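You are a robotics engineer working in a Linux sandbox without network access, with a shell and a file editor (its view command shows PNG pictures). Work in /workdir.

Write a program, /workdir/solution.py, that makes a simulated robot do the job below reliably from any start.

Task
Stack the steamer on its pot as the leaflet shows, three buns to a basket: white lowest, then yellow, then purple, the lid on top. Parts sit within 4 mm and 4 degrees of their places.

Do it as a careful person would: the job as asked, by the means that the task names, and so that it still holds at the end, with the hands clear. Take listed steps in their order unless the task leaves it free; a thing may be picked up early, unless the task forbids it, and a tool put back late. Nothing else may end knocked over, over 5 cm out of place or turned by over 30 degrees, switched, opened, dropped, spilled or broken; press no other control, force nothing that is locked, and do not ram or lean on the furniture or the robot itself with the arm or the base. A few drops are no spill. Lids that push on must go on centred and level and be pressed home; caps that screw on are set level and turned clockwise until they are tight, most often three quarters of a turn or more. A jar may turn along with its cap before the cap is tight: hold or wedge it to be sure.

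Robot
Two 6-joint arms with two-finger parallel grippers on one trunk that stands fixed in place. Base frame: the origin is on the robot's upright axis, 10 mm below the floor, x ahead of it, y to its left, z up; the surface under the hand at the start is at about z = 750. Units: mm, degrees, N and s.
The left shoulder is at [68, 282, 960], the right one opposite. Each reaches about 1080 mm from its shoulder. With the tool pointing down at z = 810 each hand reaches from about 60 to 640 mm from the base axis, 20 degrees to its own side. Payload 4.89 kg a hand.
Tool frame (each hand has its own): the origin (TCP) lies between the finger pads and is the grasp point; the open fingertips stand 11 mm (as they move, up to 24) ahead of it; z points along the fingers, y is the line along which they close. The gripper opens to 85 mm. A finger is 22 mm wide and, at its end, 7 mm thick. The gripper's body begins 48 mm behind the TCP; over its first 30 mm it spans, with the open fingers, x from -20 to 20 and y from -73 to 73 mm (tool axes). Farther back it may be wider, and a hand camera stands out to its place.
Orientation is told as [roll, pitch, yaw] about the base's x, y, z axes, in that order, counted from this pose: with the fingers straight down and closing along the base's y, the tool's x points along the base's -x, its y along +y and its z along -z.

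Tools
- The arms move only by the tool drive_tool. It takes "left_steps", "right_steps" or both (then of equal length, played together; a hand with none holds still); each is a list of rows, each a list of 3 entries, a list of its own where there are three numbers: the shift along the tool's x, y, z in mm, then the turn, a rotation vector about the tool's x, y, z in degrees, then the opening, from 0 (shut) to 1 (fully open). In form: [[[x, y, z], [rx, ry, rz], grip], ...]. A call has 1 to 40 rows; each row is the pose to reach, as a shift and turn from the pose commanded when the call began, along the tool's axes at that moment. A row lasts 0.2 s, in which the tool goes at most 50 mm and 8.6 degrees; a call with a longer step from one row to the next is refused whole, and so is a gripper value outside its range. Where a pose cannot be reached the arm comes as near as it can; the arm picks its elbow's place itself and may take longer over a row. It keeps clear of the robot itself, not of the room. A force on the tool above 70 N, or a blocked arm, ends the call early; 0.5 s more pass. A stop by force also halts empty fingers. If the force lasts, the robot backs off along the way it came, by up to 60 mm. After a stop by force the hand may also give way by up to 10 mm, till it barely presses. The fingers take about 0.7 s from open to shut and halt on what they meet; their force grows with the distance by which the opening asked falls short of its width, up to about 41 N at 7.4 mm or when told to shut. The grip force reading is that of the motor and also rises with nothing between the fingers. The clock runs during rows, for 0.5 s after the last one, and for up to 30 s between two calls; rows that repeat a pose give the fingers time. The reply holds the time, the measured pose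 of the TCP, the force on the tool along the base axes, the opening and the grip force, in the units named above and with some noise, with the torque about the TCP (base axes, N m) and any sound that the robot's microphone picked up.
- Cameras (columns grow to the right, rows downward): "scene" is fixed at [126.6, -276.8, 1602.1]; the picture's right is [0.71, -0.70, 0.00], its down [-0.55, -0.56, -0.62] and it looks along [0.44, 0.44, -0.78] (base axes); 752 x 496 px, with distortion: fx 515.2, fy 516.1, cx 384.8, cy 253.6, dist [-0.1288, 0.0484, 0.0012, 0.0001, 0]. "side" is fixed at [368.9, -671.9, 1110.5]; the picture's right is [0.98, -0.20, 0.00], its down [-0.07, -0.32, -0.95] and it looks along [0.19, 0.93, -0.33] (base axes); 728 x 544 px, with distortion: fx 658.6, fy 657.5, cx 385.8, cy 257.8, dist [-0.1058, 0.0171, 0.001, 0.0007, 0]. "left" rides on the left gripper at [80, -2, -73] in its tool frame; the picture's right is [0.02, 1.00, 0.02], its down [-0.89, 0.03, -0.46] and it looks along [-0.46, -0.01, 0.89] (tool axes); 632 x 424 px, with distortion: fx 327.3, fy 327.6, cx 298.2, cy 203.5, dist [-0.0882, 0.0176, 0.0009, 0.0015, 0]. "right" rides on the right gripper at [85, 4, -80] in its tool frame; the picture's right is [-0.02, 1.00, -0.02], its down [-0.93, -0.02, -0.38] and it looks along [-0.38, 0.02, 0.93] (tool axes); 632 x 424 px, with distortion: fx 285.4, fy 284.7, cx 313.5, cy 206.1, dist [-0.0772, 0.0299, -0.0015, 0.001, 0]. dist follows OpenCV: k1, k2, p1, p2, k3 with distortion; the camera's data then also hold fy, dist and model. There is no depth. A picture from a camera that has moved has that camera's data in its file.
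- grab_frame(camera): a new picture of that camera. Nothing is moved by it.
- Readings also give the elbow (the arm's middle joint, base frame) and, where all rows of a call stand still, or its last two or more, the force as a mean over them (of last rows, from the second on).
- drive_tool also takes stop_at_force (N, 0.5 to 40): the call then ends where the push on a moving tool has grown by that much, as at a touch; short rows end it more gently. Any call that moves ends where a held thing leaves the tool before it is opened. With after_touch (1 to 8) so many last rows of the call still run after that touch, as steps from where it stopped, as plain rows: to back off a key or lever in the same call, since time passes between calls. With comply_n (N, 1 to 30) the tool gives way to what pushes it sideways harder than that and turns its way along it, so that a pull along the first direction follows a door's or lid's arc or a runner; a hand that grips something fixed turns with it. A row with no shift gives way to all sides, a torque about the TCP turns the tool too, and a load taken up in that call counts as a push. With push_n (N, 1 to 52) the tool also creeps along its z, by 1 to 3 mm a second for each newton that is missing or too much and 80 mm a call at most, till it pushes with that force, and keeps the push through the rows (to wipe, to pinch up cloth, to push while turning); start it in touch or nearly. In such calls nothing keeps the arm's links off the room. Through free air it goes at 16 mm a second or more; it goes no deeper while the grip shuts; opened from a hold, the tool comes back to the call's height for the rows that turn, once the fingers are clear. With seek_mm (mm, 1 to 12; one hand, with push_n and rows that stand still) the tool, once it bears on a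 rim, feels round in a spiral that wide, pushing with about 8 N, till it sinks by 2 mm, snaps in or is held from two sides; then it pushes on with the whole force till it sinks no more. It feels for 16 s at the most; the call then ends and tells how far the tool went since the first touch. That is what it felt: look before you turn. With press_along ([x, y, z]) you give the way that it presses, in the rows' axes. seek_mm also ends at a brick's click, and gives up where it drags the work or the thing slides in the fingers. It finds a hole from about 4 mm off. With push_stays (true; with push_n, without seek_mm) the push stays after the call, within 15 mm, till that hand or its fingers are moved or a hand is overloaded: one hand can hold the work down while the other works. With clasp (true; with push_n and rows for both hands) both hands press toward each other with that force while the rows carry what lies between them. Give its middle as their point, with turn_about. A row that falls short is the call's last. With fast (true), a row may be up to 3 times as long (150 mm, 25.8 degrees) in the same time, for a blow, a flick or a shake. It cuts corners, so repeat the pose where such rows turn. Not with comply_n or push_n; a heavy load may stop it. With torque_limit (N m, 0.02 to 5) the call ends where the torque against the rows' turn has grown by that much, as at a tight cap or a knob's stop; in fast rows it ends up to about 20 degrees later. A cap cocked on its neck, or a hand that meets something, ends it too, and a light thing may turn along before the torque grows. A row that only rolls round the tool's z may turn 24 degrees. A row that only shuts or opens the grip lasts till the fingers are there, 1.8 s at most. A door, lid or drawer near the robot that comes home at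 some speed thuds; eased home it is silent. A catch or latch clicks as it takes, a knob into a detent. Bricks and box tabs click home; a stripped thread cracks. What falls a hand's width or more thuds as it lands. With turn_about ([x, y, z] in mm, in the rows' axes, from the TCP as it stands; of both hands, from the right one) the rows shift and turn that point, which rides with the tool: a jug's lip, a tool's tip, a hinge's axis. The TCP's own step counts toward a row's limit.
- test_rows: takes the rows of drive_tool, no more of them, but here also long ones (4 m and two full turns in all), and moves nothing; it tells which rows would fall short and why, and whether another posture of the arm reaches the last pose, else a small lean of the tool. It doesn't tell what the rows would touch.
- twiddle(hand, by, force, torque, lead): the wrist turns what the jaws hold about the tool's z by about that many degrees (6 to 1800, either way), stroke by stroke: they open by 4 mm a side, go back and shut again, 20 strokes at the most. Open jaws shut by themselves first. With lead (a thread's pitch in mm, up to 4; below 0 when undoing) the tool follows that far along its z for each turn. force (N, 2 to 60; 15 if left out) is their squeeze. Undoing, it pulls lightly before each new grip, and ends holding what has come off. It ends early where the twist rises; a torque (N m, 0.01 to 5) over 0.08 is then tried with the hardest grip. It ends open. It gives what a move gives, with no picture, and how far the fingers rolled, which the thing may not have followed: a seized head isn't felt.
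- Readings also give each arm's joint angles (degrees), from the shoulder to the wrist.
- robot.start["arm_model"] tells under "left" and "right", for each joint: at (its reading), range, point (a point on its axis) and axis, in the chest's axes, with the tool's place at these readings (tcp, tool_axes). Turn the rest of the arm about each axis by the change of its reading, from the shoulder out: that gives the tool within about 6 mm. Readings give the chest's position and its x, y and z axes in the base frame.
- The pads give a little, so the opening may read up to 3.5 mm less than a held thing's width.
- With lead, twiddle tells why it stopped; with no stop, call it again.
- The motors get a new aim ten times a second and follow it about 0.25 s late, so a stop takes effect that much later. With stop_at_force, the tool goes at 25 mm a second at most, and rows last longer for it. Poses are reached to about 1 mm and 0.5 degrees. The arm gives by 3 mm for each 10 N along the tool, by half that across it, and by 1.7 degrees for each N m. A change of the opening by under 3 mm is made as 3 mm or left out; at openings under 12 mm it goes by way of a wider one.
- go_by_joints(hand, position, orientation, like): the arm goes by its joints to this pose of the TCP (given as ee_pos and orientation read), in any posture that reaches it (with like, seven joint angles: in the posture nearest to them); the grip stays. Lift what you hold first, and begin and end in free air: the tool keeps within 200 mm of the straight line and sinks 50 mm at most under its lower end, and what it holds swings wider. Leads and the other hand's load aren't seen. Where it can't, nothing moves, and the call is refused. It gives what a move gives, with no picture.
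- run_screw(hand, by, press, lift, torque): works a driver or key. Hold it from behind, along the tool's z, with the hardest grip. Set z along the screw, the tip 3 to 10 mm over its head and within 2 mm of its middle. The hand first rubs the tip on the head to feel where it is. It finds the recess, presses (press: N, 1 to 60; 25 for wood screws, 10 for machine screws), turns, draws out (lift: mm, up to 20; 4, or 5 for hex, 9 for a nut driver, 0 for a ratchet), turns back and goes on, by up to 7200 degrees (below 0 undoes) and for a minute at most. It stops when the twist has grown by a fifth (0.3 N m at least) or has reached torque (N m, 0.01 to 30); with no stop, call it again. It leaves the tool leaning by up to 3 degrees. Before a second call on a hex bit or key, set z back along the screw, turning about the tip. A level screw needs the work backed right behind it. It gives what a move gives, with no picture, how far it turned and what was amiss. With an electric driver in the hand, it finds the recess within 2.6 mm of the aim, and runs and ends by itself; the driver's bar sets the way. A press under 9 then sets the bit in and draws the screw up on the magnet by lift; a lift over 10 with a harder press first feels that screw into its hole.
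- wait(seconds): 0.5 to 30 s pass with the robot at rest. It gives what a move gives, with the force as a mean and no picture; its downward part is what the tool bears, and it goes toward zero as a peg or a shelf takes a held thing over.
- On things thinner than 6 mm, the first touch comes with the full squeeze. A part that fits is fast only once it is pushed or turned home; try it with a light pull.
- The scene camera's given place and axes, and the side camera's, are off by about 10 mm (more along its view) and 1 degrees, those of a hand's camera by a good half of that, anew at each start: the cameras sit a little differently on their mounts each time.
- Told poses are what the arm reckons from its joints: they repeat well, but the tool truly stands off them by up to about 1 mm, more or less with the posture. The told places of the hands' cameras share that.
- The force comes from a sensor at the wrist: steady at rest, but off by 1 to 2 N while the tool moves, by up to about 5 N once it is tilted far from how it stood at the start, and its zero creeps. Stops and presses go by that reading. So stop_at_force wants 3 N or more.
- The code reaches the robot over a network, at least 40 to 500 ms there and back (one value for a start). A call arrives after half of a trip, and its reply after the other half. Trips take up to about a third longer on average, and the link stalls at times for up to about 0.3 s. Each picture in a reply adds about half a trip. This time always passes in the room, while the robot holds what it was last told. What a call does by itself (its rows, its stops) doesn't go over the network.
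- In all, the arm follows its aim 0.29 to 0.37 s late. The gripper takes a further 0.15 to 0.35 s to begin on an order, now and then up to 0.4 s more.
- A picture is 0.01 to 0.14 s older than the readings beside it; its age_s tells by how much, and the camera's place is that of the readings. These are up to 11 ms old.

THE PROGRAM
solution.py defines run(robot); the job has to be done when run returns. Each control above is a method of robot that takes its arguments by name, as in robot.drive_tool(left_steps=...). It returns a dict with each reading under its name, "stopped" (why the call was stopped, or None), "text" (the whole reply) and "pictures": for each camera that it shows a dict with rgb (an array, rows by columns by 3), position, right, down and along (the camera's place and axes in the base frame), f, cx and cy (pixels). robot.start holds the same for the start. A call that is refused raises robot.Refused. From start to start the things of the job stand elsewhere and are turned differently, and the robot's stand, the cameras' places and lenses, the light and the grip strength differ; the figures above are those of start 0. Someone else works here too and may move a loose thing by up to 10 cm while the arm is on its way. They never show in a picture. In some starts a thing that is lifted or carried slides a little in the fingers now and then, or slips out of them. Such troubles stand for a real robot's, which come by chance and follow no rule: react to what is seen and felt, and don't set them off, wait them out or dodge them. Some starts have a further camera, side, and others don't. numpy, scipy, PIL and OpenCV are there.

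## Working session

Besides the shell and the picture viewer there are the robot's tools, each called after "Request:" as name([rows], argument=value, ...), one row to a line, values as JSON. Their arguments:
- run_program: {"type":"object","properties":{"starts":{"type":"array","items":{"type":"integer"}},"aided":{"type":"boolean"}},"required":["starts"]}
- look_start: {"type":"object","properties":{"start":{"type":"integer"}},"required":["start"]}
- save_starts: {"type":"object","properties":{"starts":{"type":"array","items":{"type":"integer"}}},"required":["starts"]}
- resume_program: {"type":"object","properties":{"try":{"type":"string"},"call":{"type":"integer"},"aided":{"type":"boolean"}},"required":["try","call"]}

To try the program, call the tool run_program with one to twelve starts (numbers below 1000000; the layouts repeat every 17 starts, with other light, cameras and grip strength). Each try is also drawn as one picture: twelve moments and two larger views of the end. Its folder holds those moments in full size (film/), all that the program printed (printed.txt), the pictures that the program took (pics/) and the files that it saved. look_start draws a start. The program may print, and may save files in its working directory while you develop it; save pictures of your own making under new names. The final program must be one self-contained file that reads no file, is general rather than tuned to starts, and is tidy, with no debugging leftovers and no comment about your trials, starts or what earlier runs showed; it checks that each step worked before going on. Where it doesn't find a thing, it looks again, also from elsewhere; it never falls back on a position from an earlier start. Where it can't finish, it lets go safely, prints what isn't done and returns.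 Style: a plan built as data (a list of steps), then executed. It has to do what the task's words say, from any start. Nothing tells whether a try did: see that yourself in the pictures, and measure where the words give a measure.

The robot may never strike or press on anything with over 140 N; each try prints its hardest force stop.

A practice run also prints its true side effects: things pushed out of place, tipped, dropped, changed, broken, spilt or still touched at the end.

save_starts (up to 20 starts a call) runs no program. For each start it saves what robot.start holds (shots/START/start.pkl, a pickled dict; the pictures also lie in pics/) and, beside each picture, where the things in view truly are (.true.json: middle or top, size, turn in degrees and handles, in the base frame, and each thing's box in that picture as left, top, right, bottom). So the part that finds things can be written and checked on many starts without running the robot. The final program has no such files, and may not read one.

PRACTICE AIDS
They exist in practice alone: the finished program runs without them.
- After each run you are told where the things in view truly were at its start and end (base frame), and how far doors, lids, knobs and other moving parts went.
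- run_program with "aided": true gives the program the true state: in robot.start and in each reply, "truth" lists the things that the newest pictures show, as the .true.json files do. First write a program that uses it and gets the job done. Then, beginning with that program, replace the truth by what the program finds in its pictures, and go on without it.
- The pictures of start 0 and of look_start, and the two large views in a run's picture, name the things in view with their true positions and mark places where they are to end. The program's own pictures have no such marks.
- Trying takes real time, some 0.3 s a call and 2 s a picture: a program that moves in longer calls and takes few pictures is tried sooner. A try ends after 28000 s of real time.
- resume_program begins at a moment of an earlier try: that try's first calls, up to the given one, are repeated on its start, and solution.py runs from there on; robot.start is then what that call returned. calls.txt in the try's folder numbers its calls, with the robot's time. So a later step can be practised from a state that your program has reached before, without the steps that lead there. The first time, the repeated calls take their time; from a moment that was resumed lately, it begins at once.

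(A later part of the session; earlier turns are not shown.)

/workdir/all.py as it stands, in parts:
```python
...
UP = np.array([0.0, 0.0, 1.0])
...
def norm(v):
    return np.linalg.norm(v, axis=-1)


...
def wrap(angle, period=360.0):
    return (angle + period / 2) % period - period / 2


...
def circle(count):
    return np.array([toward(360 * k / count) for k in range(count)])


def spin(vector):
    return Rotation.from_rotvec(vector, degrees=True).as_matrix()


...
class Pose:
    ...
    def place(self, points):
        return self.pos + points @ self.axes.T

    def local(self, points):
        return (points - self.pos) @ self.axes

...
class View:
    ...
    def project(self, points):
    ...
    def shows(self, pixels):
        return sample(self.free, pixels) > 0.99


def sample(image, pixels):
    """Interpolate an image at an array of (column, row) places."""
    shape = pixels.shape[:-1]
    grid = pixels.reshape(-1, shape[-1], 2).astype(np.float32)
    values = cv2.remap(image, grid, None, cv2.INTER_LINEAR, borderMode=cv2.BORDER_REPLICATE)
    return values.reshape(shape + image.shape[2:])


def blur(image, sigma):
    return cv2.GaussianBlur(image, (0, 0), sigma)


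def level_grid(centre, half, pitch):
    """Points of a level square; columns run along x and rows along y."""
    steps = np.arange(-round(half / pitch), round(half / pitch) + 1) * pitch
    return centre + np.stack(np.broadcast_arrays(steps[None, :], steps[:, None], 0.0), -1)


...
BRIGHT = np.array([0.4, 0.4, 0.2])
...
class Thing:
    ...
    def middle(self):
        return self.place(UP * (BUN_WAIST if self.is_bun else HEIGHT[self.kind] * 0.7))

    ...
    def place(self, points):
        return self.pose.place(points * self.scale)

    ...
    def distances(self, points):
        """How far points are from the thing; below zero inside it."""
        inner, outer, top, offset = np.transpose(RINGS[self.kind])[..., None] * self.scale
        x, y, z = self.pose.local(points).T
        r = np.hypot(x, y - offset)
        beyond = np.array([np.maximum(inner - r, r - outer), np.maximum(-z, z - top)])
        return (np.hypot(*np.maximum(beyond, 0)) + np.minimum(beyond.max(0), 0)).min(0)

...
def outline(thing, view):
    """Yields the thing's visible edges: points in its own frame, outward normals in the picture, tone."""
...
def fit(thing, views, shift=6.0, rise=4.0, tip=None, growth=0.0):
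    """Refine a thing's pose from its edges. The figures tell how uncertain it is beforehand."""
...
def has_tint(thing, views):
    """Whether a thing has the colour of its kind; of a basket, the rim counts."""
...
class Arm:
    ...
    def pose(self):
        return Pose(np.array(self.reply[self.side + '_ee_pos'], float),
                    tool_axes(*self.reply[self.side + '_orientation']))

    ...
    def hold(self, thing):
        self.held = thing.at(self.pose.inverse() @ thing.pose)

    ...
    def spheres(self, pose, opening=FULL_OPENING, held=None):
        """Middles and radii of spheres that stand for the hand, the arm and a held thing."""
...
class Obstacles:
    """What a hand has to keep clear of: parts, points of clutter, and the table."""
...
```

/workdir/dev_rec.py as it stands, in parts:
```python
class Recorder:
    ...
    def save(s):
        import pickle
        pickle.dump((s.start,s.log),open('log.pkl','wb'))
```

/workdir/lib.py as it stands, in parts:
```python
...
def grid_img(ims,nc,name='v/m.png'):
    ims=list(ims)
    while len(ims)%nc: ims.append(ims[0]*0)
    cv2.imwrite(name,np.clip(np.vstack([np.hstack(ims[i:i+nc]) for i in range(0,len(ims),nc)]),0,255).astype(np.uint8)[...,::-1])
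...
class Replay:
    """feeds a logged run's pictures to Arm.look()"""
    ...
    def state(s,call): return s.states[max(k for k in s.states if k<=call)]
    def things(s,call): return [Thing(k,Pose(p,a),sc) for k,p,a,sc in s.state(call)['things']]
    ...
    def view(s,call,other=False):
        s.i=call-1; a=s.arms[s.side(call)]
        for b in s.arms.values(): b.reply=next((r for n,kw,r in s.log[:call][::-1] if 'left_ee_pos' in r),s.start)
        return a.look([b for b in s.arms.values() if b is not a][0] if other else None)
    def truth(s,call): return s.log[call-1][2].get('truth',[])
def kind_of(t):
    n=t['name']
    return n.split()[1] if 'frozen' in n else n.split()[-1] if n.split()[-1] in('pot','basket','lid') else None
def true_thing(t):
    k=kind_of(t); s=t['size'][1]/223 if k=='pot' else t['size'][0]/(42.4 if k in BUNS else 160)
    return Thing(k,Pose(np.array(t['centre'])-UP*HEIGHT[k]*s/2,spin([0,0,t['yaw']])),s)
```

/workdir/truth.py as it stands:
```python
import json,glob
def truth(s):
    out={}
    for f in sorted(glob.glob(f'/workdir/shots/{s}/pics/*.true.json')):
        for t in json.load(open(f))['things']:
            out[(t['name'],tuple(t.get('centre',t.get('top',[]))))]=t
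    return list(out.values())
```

```bash
cd /workdir && cat > t43.py <<'EOF'
from lib import *
R=Replay('024_start306')
v=R.view(411); th=R.things(410)[-1]; print(th.kind, th.pose.pos, th.scale)
tr=[t for t in R.truth(411) if kind_of(t)=='lid'][0]; print(tr['centre'],tr['size'],tr['tilt'], 'eye', th.pose.local(v.pos))
a=fit(th,[v],2.5,2.5,2.5); b=fit(th,[v],6,6,9); t=true_thing(tr)
ims=[]
for x in (th,a,b,t):
    y=fit(x,[v],.01,.01,.01); print(x.pose.pos-t.pose.pos,round(x.tilt,1),round(x.support,2),round(y.support,2),[ (len(p),int(v.shows(v.project(x.place(p))).sum()) if len(p) else 0) for p,_,_ in outline(x,v)])
for x in (a,b):
    im=np.clip(v.rgb*1.2,0,255).astype(np.uint8).copy(); im[v.free<.5]//=2
    for p,_,_ in outline(x,v):
        for q in v.project(x.place(p)): cv2.circle(im,(int(round(q[0])),int(round(q[1]))),1,(255,0,0),-1)
    ims.append(im)
w=R.view(412); B=max([t for t in R.things(410) if t.kind=='basket'],key=lambda t:t.middle[2])
R.arms['left'].hold(R.things(411)[-1]); w=R.view(412,True)
im=np.clip(w.rgb*1.2,0,255).astype(np.uint8).copy(); im[w.free<.5]//=2
ims.append(im.copy())
for p,_,_ in outline(B,w):
    for q in w.project(B.place(p)): cv2.circle(im,(int(round(q[0])),int(round(q[1]))),0,(255,0,0),-1)
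ims.append(im); f=fit(B,[w],4,3); print(f.support,f.middle-B.middle,has_tint(f,[w]))
grid_img(ims,2)
EOF
python3 t43.py
```

```text
lid [ 570.06  145.6  1019.19] 0.9428614581851567
[570.0, 146.0, 1044.0] [151.0, 151.0, 53.0] 1 eye [  5.02  -7.76 174.74]
[ 0.06 -0.4   1.62] 0.8 0.0 0.75 [(96, 52), (32, 11), (0, 0)]
[ 0.18 -0.    1.48] 0.7 0.75 0.75 [(96, 52), (32, 10), (0, 0)]
[-0.73  0.57 -9.48] 1.5 0.86 0.86 [(96, 52), (32, 19), (0, 0)]
[0. 0. 0.] 0.0 0.0 0.74 [(96, 52), (32, 12), (0, 0)]
0.644927536231884 [ 1.51 -2.43  0.63] True
```

View /workdir/v/m.png

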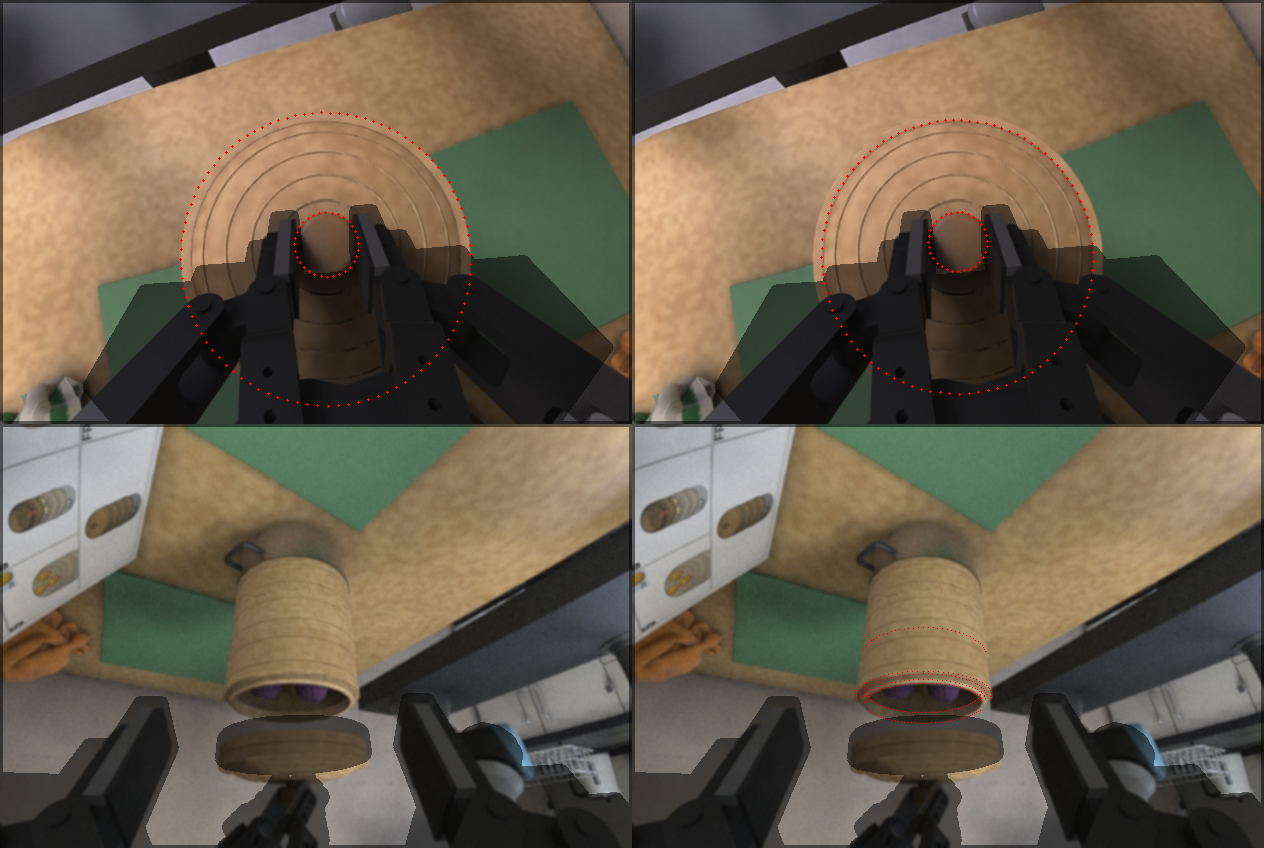

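```bash
cd /workdir && for r in 020 021 022 023; do echo "## $r $(tail -3 runs/${r}_start212/solution.py | grep -c x) $(grep '^TESTS' runs/${r}_start212/solution.py)"; awk '{printf "%s ", $0; printf "| "}' runs/${r}_start212/trace.txt | sed -e 's/ rel / r/g; s/ lid / l/g; s/ z [0-9]*//g; s/ b \[0 0 0\]//g; s/  */ /g' | cut -c1-1500; echo; done
```

```text
## 020 0 

## 021 1 
rel 195 l7 b [0 1 2] | r199 l0 | r198 l0 | r197 l0 | r196 l0 | r194 l0 | r193 l8 b [0 2 2] | r198 l0 | r197 l0 | r195 l0 | r194 l0 | r193 l0 | r192 l0 | r189 l-1 | r188 l-1 | r186 l0 | r185 l0 | r184 l0 | r183 l0 | r181 l0 | r180 l0 | r179 l0 b [1 0 0] | r178 l0 | r177 l0 | r175 l0 b [1 0 0] | r174 l0 b [0 1 0] | r173 l0 | r172 l0 | r170 l0 | r169 l0 | r168 l0 | r167 l0 | r165 l0 | r165 l0 | r163 l0 | r161 l1 | r161 l0 | r159 l0 | r158 l0 | r157 l0 | r156 l0 | r155 l0 | r153 l0 | r152 l0 | 

## 022 1 TESTS=[(rel,f,p) for rel in (195,195,194,196,202,187,180,180,172,165,165,157,150,150) for f,p in ((3.,.012),(4.,.03),(7.,.06))]
F3 r195 l0 | F4 r195 l0 | F7 r195 l0 | F3 r195 l4 b [0 2 1] | F4 r195 l0 | F7 r195 l13 b [ 3 -3 0] | F3 r194 l0 | F4 r194 l0 | F7 r194 l0 | F3 r196 l0 | F4 r196 l0 | F7 r196 l0 | F3 r202 l0 | F4 r202 l0 | F7 r202 l1 b [-3 0 3] | F3 r187 l0 | F4 r187 l0 | F7 r187 l0 | F3 r180 l-1 | F4 r181 l-1 | F7 r180 l0 | F3 r180 l0 | F4 r180 l0 | F7 r180 l0 | F3 r172 l0 | F4 r172 l0 | F7 r172 l0 | F3 r165 l0 | F4 r165 l0 | F7 r165 l0 | F3 r165 l0 | F4 r165 l0 | F7 r165 l0 | F3 r157 l0 | F4 r157 l0 | F7 r157 l0 | F3 r150 l0 | F4 r150 l0 | F7 r150 l0 | F3 r150 l0 | F4 r150 l0 | F7 r150 l0 | 

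## 023 1 TESTS=[(rel,f,p) for rel in [195]*20 for f,p in ((0.,.03),(0.,.03),(4.,.03))]
F0 r195 l0 | F0 r195 l0 | F4* r195 l0 | F0 r195 l0 | F0 r195 l0 | F4* r195 l0 | F0 r195 l0 | F0 r195 l0 | F4* r195 l0 | F0 r195 l0 | F0 r195 l24 b [-2 -2 1] | F4* r195 l0 | F0 r195 l0 | F0 r195 l0 | F4* r195 l0 | F0 r195 l0 | F0 r195 l0 | F4* r195 l4 b [ 0 -1 0] | F0 r195 l0 | F0* r195 l0 b [-1 0 0] | F4* r195 l0 | F0 r195 l-1 | F0 r196 l-1 | F4* r195 l0 | F0 r195 l0 | F0 r195 l-1 | F4* r196 l0 | F0 r195 l-1 | F0* r195 l0 | F4* r195 l0 | F0 r195 l0 | F0 r195 l0 | F4* r195 l0 | F0 r195 l0 | F0 r195 l0 | F4* r195 l-1 | F0 r196 l0 | F0 r194 l16 b [0 1 3] | F4* r195 l0 | F0 r195 l1 | F0 r195 l0 | F4* r195 l0 | F0 r195 l0 | F0* r195 l0 b [-1 0 0] | F4* r195 l0 | F0 r195 l-1 | F0 r195 l0 | F4 r195 l0 | F0 r195 l0 | F0 r195 l0 | F4 r195 l0 | F0 r195 l0 | F0 r195 l0 | F4 r195 l0 | F0 r195 l0 | F0 r195 l0 | F4* r196 l0 b [ 1 -1 0] | F0 r195 l-1 | F0 r195 l0 | F4* r195 l3 | 
awk: fatal: cannot open file `runs/020_start212/trace.txt' for reading: No such file or directory
```

```bash
cd /workdir && awk '$1>=316 && $1<=420' runs/024_start311/trace.txt | grep -v -E 'aside|again (lid|purple)' | cut -c1-150
```

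```text
316 689s  again basket [-1.1  0.7  0.5] 0.72 | err [-0.7  1.4 -0.1] tilt 0.2/0 yaw -0.1
318 694s feel False [0.1 0.4 0.1] [0.1 0.3 0.3]
319 694s hold [ 0.2 -0.1  0.2] [-0.1 -0.1 -0. ] 0.97 | err [-0.3  0.8 -0.6] tilt 0.3/0
322 699s feel True [-0.3 -0.2  9.4] [-5.3 -1.4 20.4]
323 702s grip 56.40 56.80 0.00 [  5.1   1.  -19.6]
324 702s PRINT grain True (-10, 0.48, 0.0)
325 704s grip 0.00 29.50 22.60 [ 0.1 -1.6  1. ]
325 704s PRINT lid on tier 4: the lid jolted as it landed
326 706s grip 85.00 85.30 0.10 [0.4 0.9 0.4]
329 717s feel False [ 0.3 -0.4 -0.4] [-1.1  1.2  0.1]
330 721s feel True [ 0.1 -0.9 20.7] [1.  0.3 0.7]
331 723s grip 55.50 55.60 0.10 [-0.3 -1.1 -0.1]
333 727s grip 63.60 63.60 0.10 [-0.1 -0.1 -0.4]
359 766s  again basket [-1.5 -2.4  0.2] 0.81 | err [-0.2  0.3 -0.3] tilt 0.3/0 yaw -0.3
359 766s survey 733.88 1079 [621.7 191.5 733.5] l 463
363 776s  again basket [ 0.8 -0.2 -0.1] 0.82 | err [ 0.3  0.2 -0.5] tilt 1.2/0 yaw -0.4
363 776s MISSED basket [ 0.8 -0.2 -0.1] 0.82 -4.25 | err [ 0.3  0.2 -0.5] tilt 1.2/0 yaw -0.4
363 776s ==  basket on tier 3 0.00
363 776s choose [622. 188. 966.] left 5 [ -1.   1. -62.] [  0.   0. -58.]
365 780s  again basket [-0.5 -0.4 -0.3] 0.89 | err [ 0.  -0.3 -0.8] tilt 0.2/0 yaw -0.2
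365 780s approach [621.  187.8 966.1] | err [ 0.  -0.3 -0.8] tilt 0.2/0 yaw -0.2
367 785s feel False [ 0.1 -0.1  0.1] [-0.7  0.4 -1.2]
368 787s grip 0.00 11.60 22.60 [0.6 0.8 0.5]
372 796s hold [-2.5 -0.8  2.8] [-0.3  1.   0.6] 0.91 | err [-1.  -0.9 -4. ] tilt 1.0/1 yaw -1.3
373 796s  again basket [ 0.1 -1.5 -0.3] 0.72 | err [-0.1  0.8 -0.8] tilt 0.1/0 yaw 1.9
375 801s feel False [1.2 0.4 0. ] [-0.3  0.1 -0.5]
376 801s hold [-0.5 -1.1 -1.7] [ 1.3 -1.4 -2.7] 0.97 | err [-1.2 -1.8 -2.6] tilt 1.8/1 yaw 0.6
378 807s feel True [ 0.  -0.3  6.5] [ 0.7 -1.7  1. ]
379 809s grip 35.60 36.00 0.10 [-0.4  0.8  2. ]
384 818s  again basket [2.2 3.3 2.6] 0.83 | err [ 0.6  0.2 -0.7] tilt 2.1/2 yaw 0.6
384 818s MISSED basket [2.2 3.3 2.6] 0.83 -0.27 | err [ 0.6  0.2 -0.7] tilt 2.1/2 yaw 0.6
384 818s ==  basket on tier 3 0.00
384 818s choose [623. 192. 969.] left 5 [ -2.  -1. -58.] [  0.   0. -58.]
386 821s  again basket [-0.2 -0.2 -0.4] 0.87 | err [ 0.6 -0.1 -1.1] tilt 2.2/2 yaw 0.6
386 821s approach [622.7 191.4 968.9] | err [ 0.6 -0.1 -1.1] tilt 2.2/2 yaw 0.6
388 826s feel False [-0.1  0.3 -0.6] [-0.4 -0.5 -0.1]
389 829s grip 0.00 11.60 22.50 [ 0.6  0.7 -0.3]
393 835s hold [-1.5 -0.9  2.7] [-0.2  1.1  1.2] 0.93 | err [-1.  -0.4 -4.2] tilt 1.5/1 yaw -1.1
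394 835s  again basket [ 0.2 -1.6 -0.3] 0.71 | err [-0.1  0.7 -0.7] tilt 0.1/0 yaw 2.0
396 840s feel False [-0.3  0.3  0.1] [ 0.1  0.4 -0.3]
397 840s hold [-0.7 -1.  -1. ] [ 1.3 -1.2 -2.6] 0.97 | err [-1.4 -2.  -2.4] tilt 1.8/1 yaw 1.5
399 846s feel True [-0.7 -0.6  6.3] [-0.1 -1.7  0.5]
400 848s grip 35.60 36.00 0.00 [0.5 2.  2.4]
405 856s  again basket [ 1.6  0.3 -0.5] 0.83 | err [ 0.2  0.7 -0.9] tilt 0.8/0 yaw 0.4
405 856s sits basket [ 1.6  0.3 -0.5] 0.83 -0.47 | err [ 0.2  0.7 -0.9] tilt 0.8/0 yaw 0.4
405 856s MISSED purple [  4.7 -16.3   4.4] 0.80  | err [-0.4  1.3  3.6] tilt 0.0/0
405 856s ==  purple bun in basket 3 150
405 856s examine purple [648. 139. 953.] 0.80
415 879s examined purple [649. 138. 951.] 0.63 | err [ 0.6 -0.1  0.9] tilt 0.0/0
415 879s choose [649. 138. 951.] right 936 [ -0. -10. -53.] [  0. -10.  77.]
418 890s approach [647.8 138.2 951. ] | err [-0.2  0.2  1.4] tilt 0.0/0
420 893s feel True [ 0.   0.8 37.6] [-0.3  0.8  1.5]
420 893s PRINT purple bun in basket 3: the fingers met something on the way down
```

```bash
cd /workdir && cat > t44.py <<'EOF'
from lib import *
for d in sorted(glob.glob('runs/01[4589]*')+glob.glob('runs/02[4-9]*')):
    if not os.path.exists(d+'/log.pkl'): continue
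    R=Replay(d[5:]); L=open(d+'/trace.txt').read().split('\n'); hold=None
    for l in L:
        if ' hold ' in l: hold=int(l.split()[0])
        if ' == ' in l: hold=None
        if ' feel True' in l: fl=l.split('True')[1]
        if hold and ('sits lid' in l or 'grain' in l):
            c=int(l.split()[0]); th=R.things(hold)[-1]
            if th.kind=='lid':
                a,b=[[t for t in R.truth(k) if kind_of(t)=='lid'][0] for k in(hold,c)]
                def top(cs):
                    for k in cs:
                        T=[t for t in R.truth(k) if kind_of(t)=='basket' and t['centre'][2]>b['centre'][2]-70]
                        if T: return T[0]
                p=top([k for k in R.calls if k<=hold][::-1]); q=top([k for k in R.calls if k>=c])
                print(d[9:],'rel %3.0f'%((a['yaw']-p['yaw'])%360),'abs %4.0f'%a['yaw'],'lid %3.0f'%wrap(b['yaw']-a['yaw']),'bask',('%2.0f'%wrap(q['yaw']-p['yaw']),(np.array(q['centre'])-p['centre'])[:2].tolist()) if q else '-','off',(np.array(a['centre'])-p['centre'])[:2],'s%.2f'%th.scale,fl.split('] ')[1])
            hold=None
EOF
python3 t44.py
```

```text
start104 rel  87 abs  152 lid   5 bask (' 0', [-2.0, 2.0]) off [-2.  0.] s0.97 [-0.4  0.1  0.6]
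start105 rel 260 abs  -15 lid   0 bask (' 0', [0.0, 0.0]) off [0. 1.] s1.00 [-0.1 -0.4  0.9]
start111 rel 297 abs    0 lid   0 bask (' 0', [0.0, 0.0]) off [0. 0.] s0.96 [0.  0.3 1.5]
start113 rel 136 abs -140 lid   0 bask (' 0', [0.0, 0.0]) off [-1.  0.] s0.92 [0.6 0.  1.8]
start117 rel 353 abs -128 lid   0 bask (' 0', [0.0, 1.0]) off [2. 2.] s1.03 [-0.4 -1.2  1.3]
start118 rel 271 abs -178 lid   0 bask (' 0', [2.0, 0.0]) off [1. 0.] s1.06 [0.5 0.1 1.3]
start103 rel 296 abs -159 lid   0 bask (' 0', [1.0, 0.0]) off [1. 0.] s0.96 [0.1 0.9 0.1]
start114 rel 327 abs -116 lid   0 bask (' 0', [0.0, 0.0]) off [ 1. -1.] s0.93 [-0.2  0.1  1.1]
start208 rel  24 abs -121 lid   0 bask (' 0', [0.0, 0.0]) off [0. 1.] s1.01 [ 0.1 -1.   1.8]
start209 rel 165 abs -102 lid  -5 bask (' 0', [2.0, 1.0]) off [0. 0.] s1.08 [ 0.3  0.  -0.4]
start210 rel  35 abs  101 lid   0 bask (' 0', [0.0, 0.0]) off [0. 0.] s1.00 [0.  0.2 2. ]
start211 rel 308 abs -129 lid   0 bask (' 0', [0.0, 0.0]) off [ 0. -1.] s1.07 [ 0.3 -0.1  1.6]
start212 rel 195 abs   82 lid   5 bask (' 0', [2.0, -1.0]) off [0. 1.] s1.05 [-0.7 -1.1 -0.3]
start214 rel 342 abs -107 lid   0 bask (' 0', [0.0, 0.0]) off [1. 1.] s1.01 [0.5 0.7 1.1]
start217 rel 334 abs -130 lid   0 bask (' 0', [0.0, 0.0]) off [1. 0.] s1.01 [ 0.1 -0.5  1.2]
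start108 rel  35 abs  101 lid   0 bask (' 0', [0.0, 0.0]) off [0. 1.] s1.00 [-0.1  0.3  1.8]
start114 rel 211 abs  -51 lid  11 bask (' 5', [-2.0, 1.0]) off [0. 0.] s0.94 [-0.4 -0.1  2.1]
start213 rel 342 abs   46 lid   0 bask (' 0', [0.0, 0.0]) off [0. 0.] s0.96 [-0.4  0.8  2.2]
start300 rel 232 abs  -44 lid   0 bask (' 0', [0.0, 0.0]) off [-1.  0.] s0.92 [0.1 0.2 1.5]
start301 rel 179 abs  -83 lid   0 bask (' 1', [-1.0, 0.0]) off [-2.  0.] s0.94 [-0.6  0.6  0.2]
start302 rel 332 abs -133 lid   0 bask (' 0', [0.0, 0.0]) off [0. 1.] s1.01 [-1.1  0.2  1.8]
start303 rel 187 abs  -77 lid   0 bask (' 0', [0.0, 0.0]) off [ 0. -2.] s1.03 [-1.1 -0.2  1.8]
start304 rel 173 abs -127 lid   0 bask (' 0', [0.0, 0.0]) off [-1.  0.] s1.04 [0.1 0.1 1.5]
start305 rel 318 abs -133 lid   0 bask (' 0', [0.0, 0.0]) off [1. 1.] s1.07 [-0.3 -0.6  1.4]
start306 rel 156 abs -132 lid   0 bask (' 0', [-1.0, -1.0]) off [-1.  0.] s0.94 [-0.2 -0.1  1. ]
start306 rel 141 abs -147 lid  19 bask (' 2', [-2.0, 1.0]) off [0. 0.] s0.94 [0.1 0.2 1.4]
start307 rel 128 abs -148 lid   0 bask (' 0', [0.0, 0.0]) off [1. 1.] s0.96 [0.1 0.3 0.9]
start308 rel  90 abs  153 lid   0 bask (' 0', [0.0, 0.0]) off [1. 0.] s0.96 [ 0.  -0.3  1. ]
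start309 rel 240 abs  -35 lid   0 bask (' 0', [0.0, 0.0]) off [1. 0.] s1.00 [0.1 0.2 1. ]
start310 rel  23 abs -121 lid   0 bask (' 0', [0.0, 0.0]) off [-1.  0.] s1.00 [ 0.3 -0.5  1.6]
start311 rel 166 abs -102 lid -10 bask ('-3', [0.0, 2.0]) off [0. 1.] s1.08 [-5.3 -1.4 20.4]
```

```bash
cd /workdir && cat > t45.py <<'EOF'
from lib import *
R=Replay(sys.argv[1]); last=None
for c in R.calls:
    if not int(sys.argv[3])<=c<=int(sys.argv[4]): continue
    T=[t for t in R.truth(c) if kind_of(t)==sys.argv[2]]
    B=[t for t in R.truth(c) if kind_of(t)=='basket']; P=[t for t in R.truth(c) if kind_of(t)=='pot']
    if P: pot=P[0]['centre'][:2]
    if len(T)<3 or not B or 'pot' not in dir(): continue
    b=max(B,key=lambda t:t['centre'][2])
    s=' '.join(f"{(np.array(t['centre'])-b['centre']).astype(int)}t{t['tilt']}" for t in T)+f" B{np.array(b['centre'],int)} y{b['yaw']:.0f} t{b['tilt']} pot {pot}"
    if s!=last: print(c,s)
    last=s
EOF
python3 t45.py 024_start311 purple 300 920; python3 t45.py 024_start304 white 100 400;  awk '$1>=160 && $1<=400' runs/024_start304/trace.txt | grep -E 'choose|examined|PRINT|feel True' | cut -c1-150
```

```text
301 [ 20 -32   0]t0 [-40   0   0]t0 [18 35  0]t0 B[622 190 954] y92 t0 pot [622.0, 191.0]
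324 [ 23 -33   0]t0 [-37   0   0]t0 [20 30  0]t0 B[622 192 954] y89 t0 pot [622.0, 191.0]
336 [ 24 -52   0]t0 [-24 -28   0]t0 [29 -4  0]t0 B[621 188 954] y88 t0 pot [622.0, 188.0]
372 [ 28 -49   0]t1 [-22 -29   0]t1 [28 -1  0]t1 B[ 621  187 1026] y92 t1 pot [622.0, 188.0]
376 [ 29 -48   0]t1 [-21 -29   0]t1 [28  0  0]t1 B[623 191 972] y94 t1 pot [622.0, 188.0]
382 [ 27 -50   1]t2 [-22 -29   1]t2 [29 -2  0]t2 B[622 191 957] y91 t2 pot [622.0, 188.0]
393 [ 27 -48  -1]t1 [-22 -28   0]t1 [28 -1 -1]t1 B[ 621  187 1026] y92 t1 pot [622.0, 188.0]
394 [ 27 -49  -1]t1 [-22 -28   0]t1 [28 -1 -1]t1 B[ 621  187 1026] y92 t1 pot [622.0, 188.0]
397 [ 28 -48   1]t1 [-22 -29   0]t1 [28 -1  0]t1 B[622 191 971] y93 t1 pot [622.0, 188.0]
403 [ 26 -50   0]t0 [-23 -29   0]t0 [28 -2  0]t0 B[622 188 954] y91 t0 pot [622.0, 188.0]
472 [ 26 -50   0]t0 [-23 -29   0]t0 [17 35 74]t13 B[622 188 954] y91 t0 pot [622.0, 188.0]
480 [ 26 -50   0]t0 [-23 -29   0]t0 [20 35  0]t0 B[622 188 954] y91 t0 pot [622.0, 188.0]
501 [ 26 -50   0]t0 [-38  -1  74]t0 [20 35  0]t0 B[622 188 954] y91 t0 pot [622.0, 188.0]
509 [ 26 -50   0]t0 [-39  -1   0]t0 [20 35  0]t0 B[622 188 954] y91 t0 pot [622.0, 188.0]
532 [ 28 -50   0]t0 [-39  -1   0]t0 [19 36  0]t0 B[620 192 954] y92 t0 pot [622.0, 188.0]
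579 [ 29 -50   0]t0 [-39  -1   0]t0 [18 36  0]t0 B[619 194 954] y92 t0 pot [622.0, 189.0]
625 [45 33 21]t2 [-21 -53 -12]t14 [-56   3 -11]t14 B[ 593  127 1006] y-174 t14 pot [617.0, 198.0]
627 [45 33 20]t2 [-21 -53 -11]t14 [-56   3 -11]t14 B[ 593  127 1006] y-174 t14 pot [617.0, 198.0]
638 [ 30 -49  -4]t4 [-51  27   4]t4 [ 6 57  3]t4 B[618 195 957] y92 t4 pot [615.0, 200.0]
674 [ 28 -50   0]t1 [-50  28   1]t1 [ 7 56  1]t1 B[ 621  194 1024] y91 t1 pot [615.0, 200.0]
675 [ 28 -50   0]t1 [-50  28   0]t1 [ 7 56  1]t1 B[ 621  194 1024] y91 t1 pot [615.0, 200.0]
678 [ 35 -46   1]t1 [-54  20   0]t1 [-1 57 -1]t1 B[616 196 970] y99 t1 pot [615.0, 200.0]
684 [ 35 -46  -3]t3 [-53  21   2]t3 [ 0 57  2]t3 B[615 197 958] y98 t3 pot [615.0, 200.0]
695 [ 34 -46  -1]t1 [-53  22   0]t1 [ 1 57  1]t1 B[ 616  198 1027] y97 t1 pot [615.0, 200.0]
699 [ 35 -46   0]t1 [-54  20  -1]t1 [ 0 57 -1]t1 B[616 196 970] y98 t1 pot [615.0, 200.0]
705 [ 34 -46  -3]t3 [-54  21   2]t3 [-1 57  2]t3 B[616 198 958] y98 t3 pot [615.0, 200.0]
716 [ 34 -46  -1]t1 [-53  22   0]t1 [ 0 57  0]t1 B[ 616  197 1027] y97 t1 pot [615.0, 200.0]
720 [ 35 -46   1]t1 [-54  21  -1]t1 [ 0 56  0]t1 B[613 201 967] y98 t1 pot [615.0, 200.0]
726 [ 35 -46   0]t0 [-54  21   0]t0 [ 0 57  0]t0 B[613 201 954] y98 t0 pot [615.0, 200.0]
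749 [ 35 -47   0]t0 [-54  20   0]t0 [-1 57  0]t0 B[614 198 954] y99 t0 pot [615.0, 200.0]
797 [ 34 -47   0]t0 [-53  22   0]t0 [ 3 58  0]t0 B[612 195 954] y97 t0 pot [616.0, 200.0]
846 [ 33 -47   0]t0 [-52  22   0]t0 [ 4 57  0]t0 B[612 193 954] y95 t0 pot [615.0, 198.0]
882 [ 35 -46  -1]t1 [-53  20   0]t1 [ 2 57  1]t1 B[ 613  194 1026] y98 t1 pot [615.0, 198.0]
886 [ 36 -46   0]t0 [-53  20   0]t0 [ 2 58  0]t0 B[613 194 967] y98 t0 pot [615.0, 198.0]
892 [ 35 -46   0]t0 [-54  19   0]t0 [ 1 57  0]t0 B[613 195 954] y98 t0 pot [615.0, 198.0]
913 [  96   -6 -276]t151 [  5 -22  -1]t148 [-54  26   4]t6 B[ 682  205 1027] y167 t4 pot [612.0, 189.0]
915 [  97   -6 -276]t151 [  6 -22  -1]t148 [-53  26   4]t6 B[ 681  205 1027] y167 t4 pot [612.0, 189.0]
101 [-130 -199  -79]t0 [32 20  0]t0 [ -11 -290  -79]t0 B[762  75 845] y-120 t0 pot [762.0, 76.0]
107 [-33  18  71]t3 [32 20  0]t0 [ -11 -290  -79]t0 B[762  75 845] y-120 t0 pot [762.0, 76.0]
115 [-32  17   0]t0 [32 20  0]t0 [ -11 -290  -79]t0 B[762  75 845] y-120 t0 pot [762.0, 76.0]
130 [-32  17   0]t0 [32 20  0]t0 [  18 -321  -85]t115 B[762  75 845] y-120 t0 pot [762.0, 76.0]
180 [-32  17   0]t0 [32 20  0]t0 [-16 -98 -84]t97 B[762  75 845] y-120 t0 pot [762.0, 76.0]
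196 [-32  18   0]t0 [32 20  0]t0 [-16 -98 -84]t97 B[762  75 845] y-120 t0 pot [762.0, 76.0]
312 [-31  18   0]t0 [32 20  0]t0 [-16 -98 -84]t97 B[762  75 845] y-119 t0 pot [762.0, 76.0]
354 [-32  17   0]t0 [31 20  0]t0 [ -62 -146  -75]t97 B[764  79 845] y-119 t0 pot [764.0, 80.0]
374 [-32  17   0]t0 [31 20  0]t0 [ -66 -150  -79]t0 B[764  79 845] y-119 t0 pot [764.0, 80.0]
389 [-32  17   0]t0 [31 20  0]t0 [ -1 -40  74]t0 B[764  79 845] y-119 t0 pot [764.0, 80.0]
398 [-32  17   0]t0 [31 20  0]t0 [  0 -37   0]t0 B[764  79 845] y-119 t0 pot [764.0, 80.0]
166 324s examined white [ 779. -243.  761.] 0.88 | err [-0.4 -0.3 -1.2] tilt 115.2/115
166 324s choose [ 779. -243.  761.] right 228 [  0. -15. -60.] [  0. -30.  75.]
176 356s feel True [ 0.7 -0.3 25.5] [ 0.4 -0.1  0.3]
186 381s examined white [748. -19. 761.] 0.79 | err [-0.5  0.  -0.7] tilt 98.0/97
186 381s choose [748. -19. 761.] right 263 [  0. -15.  75.] [  0.  60. 150.]
190 392s feel True [1.7 0.  7.3] [ 0.3 -0.2  0.8]
190 392s PRINT white bun in basket 1: the fingers met something on the way down
223 451s choose [747. -20. 761.] left 227 [  0. -15.  75.] [   0.   60. -135.]
228 464s feel True [ 0.  -0.1  7.6] [-0.7 -0.1  1.7]
228 464s PRINT white bun in basket 1: the fingers met something on the way down
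262 525s choose [748. -19. 761.] right 365 [  0. -15.  75.] [  0.  60. 150.]
267 539s feel True [ 0.7 -0.2  7.4] [ 0.2 -0.9  0.9]
267 539s PRINT white bun in basket 1: the fingers met something on the way down
300 596s choose [747. -19. 761.] left 281 [  0. -15.  75.] [   0.   60. -135.]
305 609s feel True [-0.6  0.1  7.8] [-0.5 -0.5  1.2]
305 609s PRINT white bun in basket 1: the fingers met something on the way down
339 669s choose [748. -18. 761.] left 449 [   0.   15. -105.] [  0.  15. -45.]
349 699s feel True [ 0.1 -0.4 25.1] [-0.6 -0.5  1.3]
360 725s examined white [700. -64. 770.] 0.88 | err [-0.3 -0.8 -0.7] tilt 96.3/97
360 725s choose [700. -64. 770.] right 51 [  0.  30. -60.] [  0. -30.  75.]
370 759s feel True [-0.2 -0.2 25.8] [0.1 0.3 0.7]
380 784s examined white [698. -72. 762.] 0.84 | err [-0.4 -0.5  0.1] tilt 0.0/0
380 784s choose [698. -72. 762.] right 30 [  0.  10. -35.] [ 0. 10. 91.]
393 820s feel True [-0.5  0.1 10. ] [-0.2  0.2  0.7]
```

```bash
cd /workdir && cat lc.py && python3 lc.py 024_start311 321 331; cat > t46.py <<'EOF'
from lib import *
R=Replay(sys.argv[1])
for c in map(int,sys.argv[2:]):
    n,kw,r=R.log[c-1]; side=[k for k in kw if 'steps' in k][0][:-6]
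    a=R.arms[side]; a.reply=next(r for n,k,r in R.log[:c-1][::-1] if 'left_ee_pos' in r)
    print(c,a.pose.pos,*[(a.pose.place(np.array(row[0]))-a.pose.pos).round().astype(int) for row in kw[side+'_steps'][:12]])
EOF
python3 t46.py 024_start311 327; python3 t46.py 024_start306 912; python3 lc.py 024_start304 340 350
```

```text
import sys,pickle,glob
st,L=pickle.load(open(sorted(glob.glob('/workdir/runs/'+sys.argv[1]))[-1]+'/log.pkl','rb'))
for i in range(int(sys.argv[2]),int(sys.argv[3])+1):
    n,kw,r=L[i-1]
    if n=='grab_frame': print(i,'look',kw['camera']); continue
    h='left' if 'left_steps' in kw else 'right'
    print(i,h,len(kw.get(h+'_steps',[])),r['time_s'],r[h+'_ee_pos'],r[h+'_orientation'],r[h+'_force'],r[h+'_opening'],[round(x) for x in r[h+'_joint angles']],r['text'].split('time_s')[0][:230].replace('\n',' '))
321 look left
322 left 17 699.4 [625.7, 189.9, 1043.2] [0.2, 16.0, -13.4] [-4.9, -0.9, 20.4] 30.4 [10, 25, 0, 72, 80, 91, -3] 
323 left 3 701.5 [626.2, 190.1, 1043.0] [0.7, 15.8, -13.3] [0.2, 0.1, 0.8] 56.8 [10, 25, 0, 72, 81, 92, -3] 
324 look left
325 left 3 704.1 [626.0, 189.5, 1042.6] [0.6, 15.7, -13.3] [0.3, -1.5, 1.8] 29.5 [10, 25, 0, 72, 81, 92, -3] 
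326 right 3 705.6 [679.9, -69.4, 1054.2] [-0.4, -32.9, 102.6] [-2.0, 1.0, -1.2] 85.3 [8, 26, 0, 76, 99, 57, -96] 
327 right 3 707.1 [680.0, -69.6, 1063.9] [-0.4, -32.9, 102.6] [-1.8, 1.1, -1.7] 85.3 [8, 26, 0, 74, 98, 57, -96] 
328 left 29 713.9 [742.5, 605.8, 867.4] [0.4, 15.8, -44.6] [0.2, -0.2, 0.0] 29.5 [-21, 41, 0, 75, 110, 104, -65] 
329 left 11 716.9 [742.3, 605.3, 821.7] [0.4, 15.8, -44.5] [-0.9, 1.0, 0.1] 29.5 [-21, 44, 0, 77, 115, 104, -65] 
330 left 23 720.6 [742.1, 604.8, 802.8] [0.3, 15.6, -45.0] [0.1, 1.3, 0.8] 29.5 [-21, 45, 0, 78, 117, 104, -65] 
331 left 3 722.7 [742.1, 604.8, 802.7] [0.3, 15.6, -45.0] [-0.2, 0.2, 0.7] 55.6 [-21, 45, 0, 78, 117, 104, -65] 
327 [ 679.9  -69.4 1054.2] [0 0 5] [ 0  0 10] [ 0  0 10]
912 [ 680.2  -70.2 1070.5] [0 0 5] [0 0 9] [0 0 9]
340 right 6 672.4 [740.9, -350.0, 1061.0] [0.0, 0.2, -0.1] [-0.1, 1.0, 0.3] 85.3 [-5, 25, 0, 71, 96, 90, -5] 
341 left 19 677.1 [747.1, -22.3, 849.4] [-0.1, 14.9, -105.2] [0.7, 1.2, 1.5] 58.3 [28, 56, 0, 50, 103, 104, -77] 
342 look left
343 left 4 679.2 [747.2, -22.2, 814.1] [0.3, 15.1, -104.6] [0.3, 0.6, 1.7] 58.3 [28, 58, 0, 52, 107, 105, -76] 
344 left 10 682.0 [746.3, -22.3, 774.1] [-0.3, 14.9, -105.2] [0.2, 1.4, 1.2] 58.3 [28, 60, 0, 53, 110, 104, -77] 
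345 left 3 684.5 [746.3, -22.3, 774.2] [-0.3, 14.9, -105.2] [0.4, 1.5, 1.1] 43.2 [28, 60, 0, 53, 110, 104, -77] 
346 left 7 686.7 [746.2, -22.1, 849.3] [-0.3, 14.9, -105.2] [0.5, 1.3, 1.0] 43.2 [28, 56, 0, 50, 103, 104, -77] 
347 left 24 692.4 [702.9, -65.1, 843.3] [0.0, 14.9, -45.1] [0.7, 0.7, 0.8] 42.9 [29, 61, 0, 38, 85, 94, -16] 
348 left 11 695.5 [703.1, -65.9, 798.4] [0.0, 14.9, -45.1] [0.5, 0.9, 0.5] 42.9 [29, 63, 0, 40, 90, 94, -16] 
349 left 24 698.6 [703.1, -65.8, 783.3] [0.0, 14.9, -45.1] [-0.1, 0.4, 1.8] 42.9 [29, 64, 0, 41, 91, 94, -16] 
350 left 3 700.5 [703.0, -65.8, 783.3] [0.0, 14.9, -45.1] [-0.1, 0.2, 1.0] 51.6 [29, 64, 0, 41, 91, 94, -16] 
```

```bash
cd /workdir && python3 t46.py 024_start311 328; python3 t46.py 024_start306 913; python3 t46.py 024_start304 341 347; cat > t47.py <<'EOF'
from lib import *
R=Replay('024_start304')
for c in R.calls:
    P=[t for t in R.truth(c) if kind_of(t)=='pot']
    if P and 330<c<360: print(c,P[0]['centre'],end=' ')
TH=R.things(339); st=R.state(339); ob=Obstacles(TH,st['clutter'],st['table']); a=R.arms['left']
print([t.kind for t in TH][:4])
for c in (341,343,344,346,347):
    n,kw,r=R.log[c-1]; a.reply=next(r for n,k,r in R.log[:c-1][::-1] if 'left_ee_pos' in r); o=[]
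    for row in kw['left_steps']:
        p=a.pose@Pose(np.array(row[0]),spin(row[1])); m,rad=a.spheres(p,58.); d=np.array([t.distances(m)-rad for t in TH if t.kind in('pot','basket')]); o.append((int(d.min()),int(rad[d.min(0).argmin()])))
    print(c,o[-12:] if c==341 else o[:12])
EOF
python3 t47.py
```

```text
328 [ 626.   189.8 1042.8] [ 0  0 12] [ 0  0 37] [ 0  0 50] [ 4 13 50] [11 40 50] [19 67 50] [26 94 50] [ 34 120  50] [ 41 147  50] [ 48 174  50] [ 52 187  50] [ 55 198  43]
913 [ 577.6  144.4 1024.2] [ 0  0 14] [ 0  0 41] [ 0  0 55] [ 0 15 55] [-1 46 55] [-2 77 55] [ -2 108  55] [ -3 139  55] [ -4 170  55] [ -4 185  55] [ -4 187  41] [ -4 190  12]
341 [760.9  49.3 970. ] [-1 -3  0] [-2 -8  0] [ -3 -14   0] [ -4 -19   0] [ -5 -25   0] [ -6 -30   0] [ -7 -36   0] [ -8 -41   0] [ -9 -47   0] [-10 -52   0] [-11 -58   0] [-12 -63   0]
347 [746.2 -22.1 849.3] [ 0  0 16] [ 0  0 47] [ 0  0 78] [ 0  0 94] [-2 -2 94] [-6 -6 94] [-9 -9 94] [-13 -13  94] [-17 -17  94] [-19 -19  94] [-20 -20  88] [-23 -23  75]
331 [762.0, 76.0, 782.0] 333 [762.0, 76.0, 782.0] 335 [762.0, 76.0, 782.0] 337 [762.0, 76.0, 782.0] 339 [762.0, 76.0, 782.0] 342 [762.0, 76.0, 782.0] 354 [764.0, 80.0, 782.0] 356 [764.0, 80.0, 782.0] 358 [764.0, 80.0, 782.0] ['pot', 'white', 'basket', 'white']
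341 [(72, 0), (72, 0), (73, 0), (75, 0), (76, 0), (77, 0), (77, 0), (58, 0), (19, 0), (2, 0), (2, 0), (2, 0)]
343 [(2, 0), (0, 0), (0, 0), (0, 0)]
344 [(0, 0), (0, 0), (0, 0), (0, 0), (0, 0), (0, 0), (0, 0), (0, 42), (0, 42), (0, 42)]
346 [(0, 42), (0, 0), (0, 0), (0, 0), (2, 0), (2, 0), (2, 0)]
347 [(2, 0), (6, 0), (37, 0), (52, 0), (53, 0), (53, 0), (53, 0), (53, 0), (53, 0), (54, 0), (48, 0), (36, 0)]
```

```bash
cd /workdir && cat > t48.py <<'EOF'
from lib import *
ims=[]
for n in (300,301,302,303,305,307):
    R=Replay(f'024_start{n}'); tot=0;w=0
    for c in R.calls[-2:]:
        v=R.view(c); t=[t for t in R.truth(c) if kind_of(t)=='lid'][0]; lid=fit(true_thing(t),[v],1,1,.5)
        g=level_grid(UP*26,84,.4); g[...,2]=np.interp(norm(g[...,:2]),[0,40,80],[30,28,21])
        px=v.project(lid.place(g)); grey=sample(v.log,px)@BRIGHT; s=v.shows(px); tot=tot+(grey-blur(grey,20))*s; w=w+s
    ims.append(np.repeat((tot/np.maximum(w,1)*1300+128)[...,None],3,2))
grid_img(ims,3)
EOF
python3 t48.py
```

```text
(no output)
```

View /workdir/v/m.png

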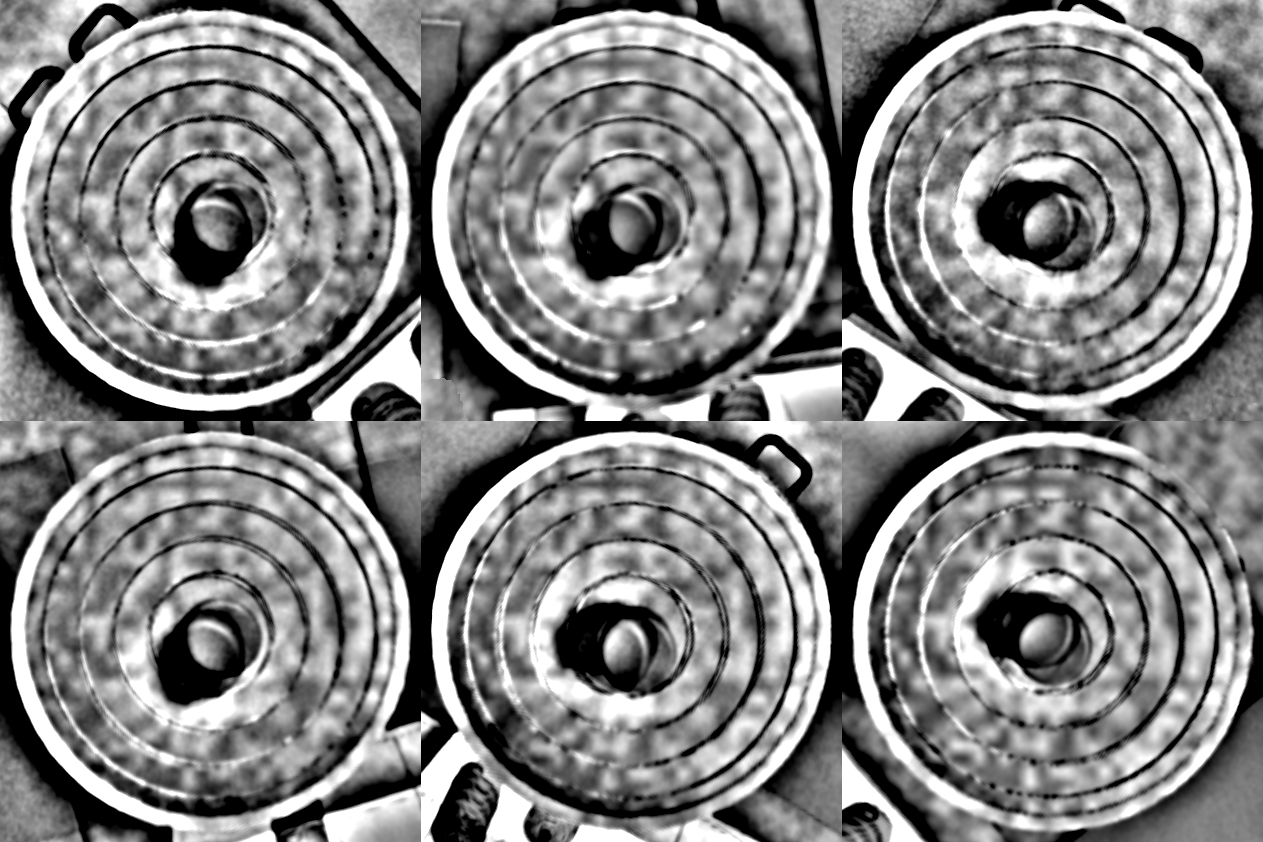

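```bash
cd /workdir && cat > t49.py <<'EOF'
from lib import *
P=[];S=[]
rs=np.arange(16.,79.,.5)
for n in (300,301,302,303,304,305,307,308,309,310):
    R=Replay(f'024_start{n}'); tot=0;w=0
    for c in R.calls[-2:]:
        v=R.view(c); t=[t for t in R.truth(c) if kind_of(t)=='lid'][0]; lid=fit(true_thing(t),[v],1,1,.5)
        g=circle(720)[:,None]*rs[:,None]+UP*np.interp(rs,[0,40,80],[30,28,21])[:,None]
        px=v.project(lid.place(g)); grey=sample(v.log,px)@BRIGHT; s=v.shows(px); G=np.vstack([grey]*3); tot=tot+np.clip(G-cv2.blur(G,(1,61)),-.06,.06)[720:1440]*s; w=w+s
    P.append(tot/np.maximum(w,1)); S.append(lid.scale)
P=np.array(P); Q=P[:,:,24:].reshape(len(P),-1); print(np.round(S,2)); print(np.corrcoef(Q)[[0,5]].round(2))
M=P.mean(0); X=M[:,24:]/np.linalg.norm(M[:,24:])
rot=np.array([(np.roll(X,k,0)*X).sum() for k in range(720)]); mir=np.array([(np.roll(X[::-1],k+1,0)*X).sum() for k in range(720)])
for nm,s in(('rot',rot),('mir',mir)):
    pk=[k for k in np.argsort(-s) if s[k]==max(np.take(s,range(k-6,k+7),mode='wrap'))][:6]; print(nm,[(k/2,round(s[k],2)) for k in pk])
g=level_grid(np.zeros(3),80,.25); im=cv2.remap(M.astype(np.float32),((norm(g)-16)*2).astype(np.float32),(np.degrees(np.arctan2(g[...,1],g[...,0]))%360*2).astype(np.float32),1)
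grid_img([np.repeat((im*2500+128)[...,None],3,2)],1); np.save('v/lidmean.npy',M)
EOF
python3 t49.py
```

```text
[0.93 0.94 1.01 1.03 1.03 1.07 0.97 0.96 1.   1.01]
[[1.   0.75 0.75 0.77 0.66 0.73 0.74 0.41 0.8  0.62]
 [0.73 0.76 0.84 0.79 0.76 1.   0.79 0.54 0.71 0.7 ]]
rot [(np.float64(0.0), np.float64(1.0)), (np.float64(246.0), np.float64(0.09)), (np.float64(114.0), np.float64(0.09)), (np.float64(72.0), np.float64(0.09)), (np.float64(288.0), np.float64(0.09)), (np.float64(45.0), np.float64(0.08))]
mir [(np.float64(321.0), np.float64(0.17)), (np.float64(228.5), np.float64(0.15)), (np.float64(130.5), np.float64(0.13)), (np.float64(280.5), np.float64(0.11)), (np.float64(208.5), np.float64(0.1)), (np.float64(158.5), np.float64(0.09))]
```

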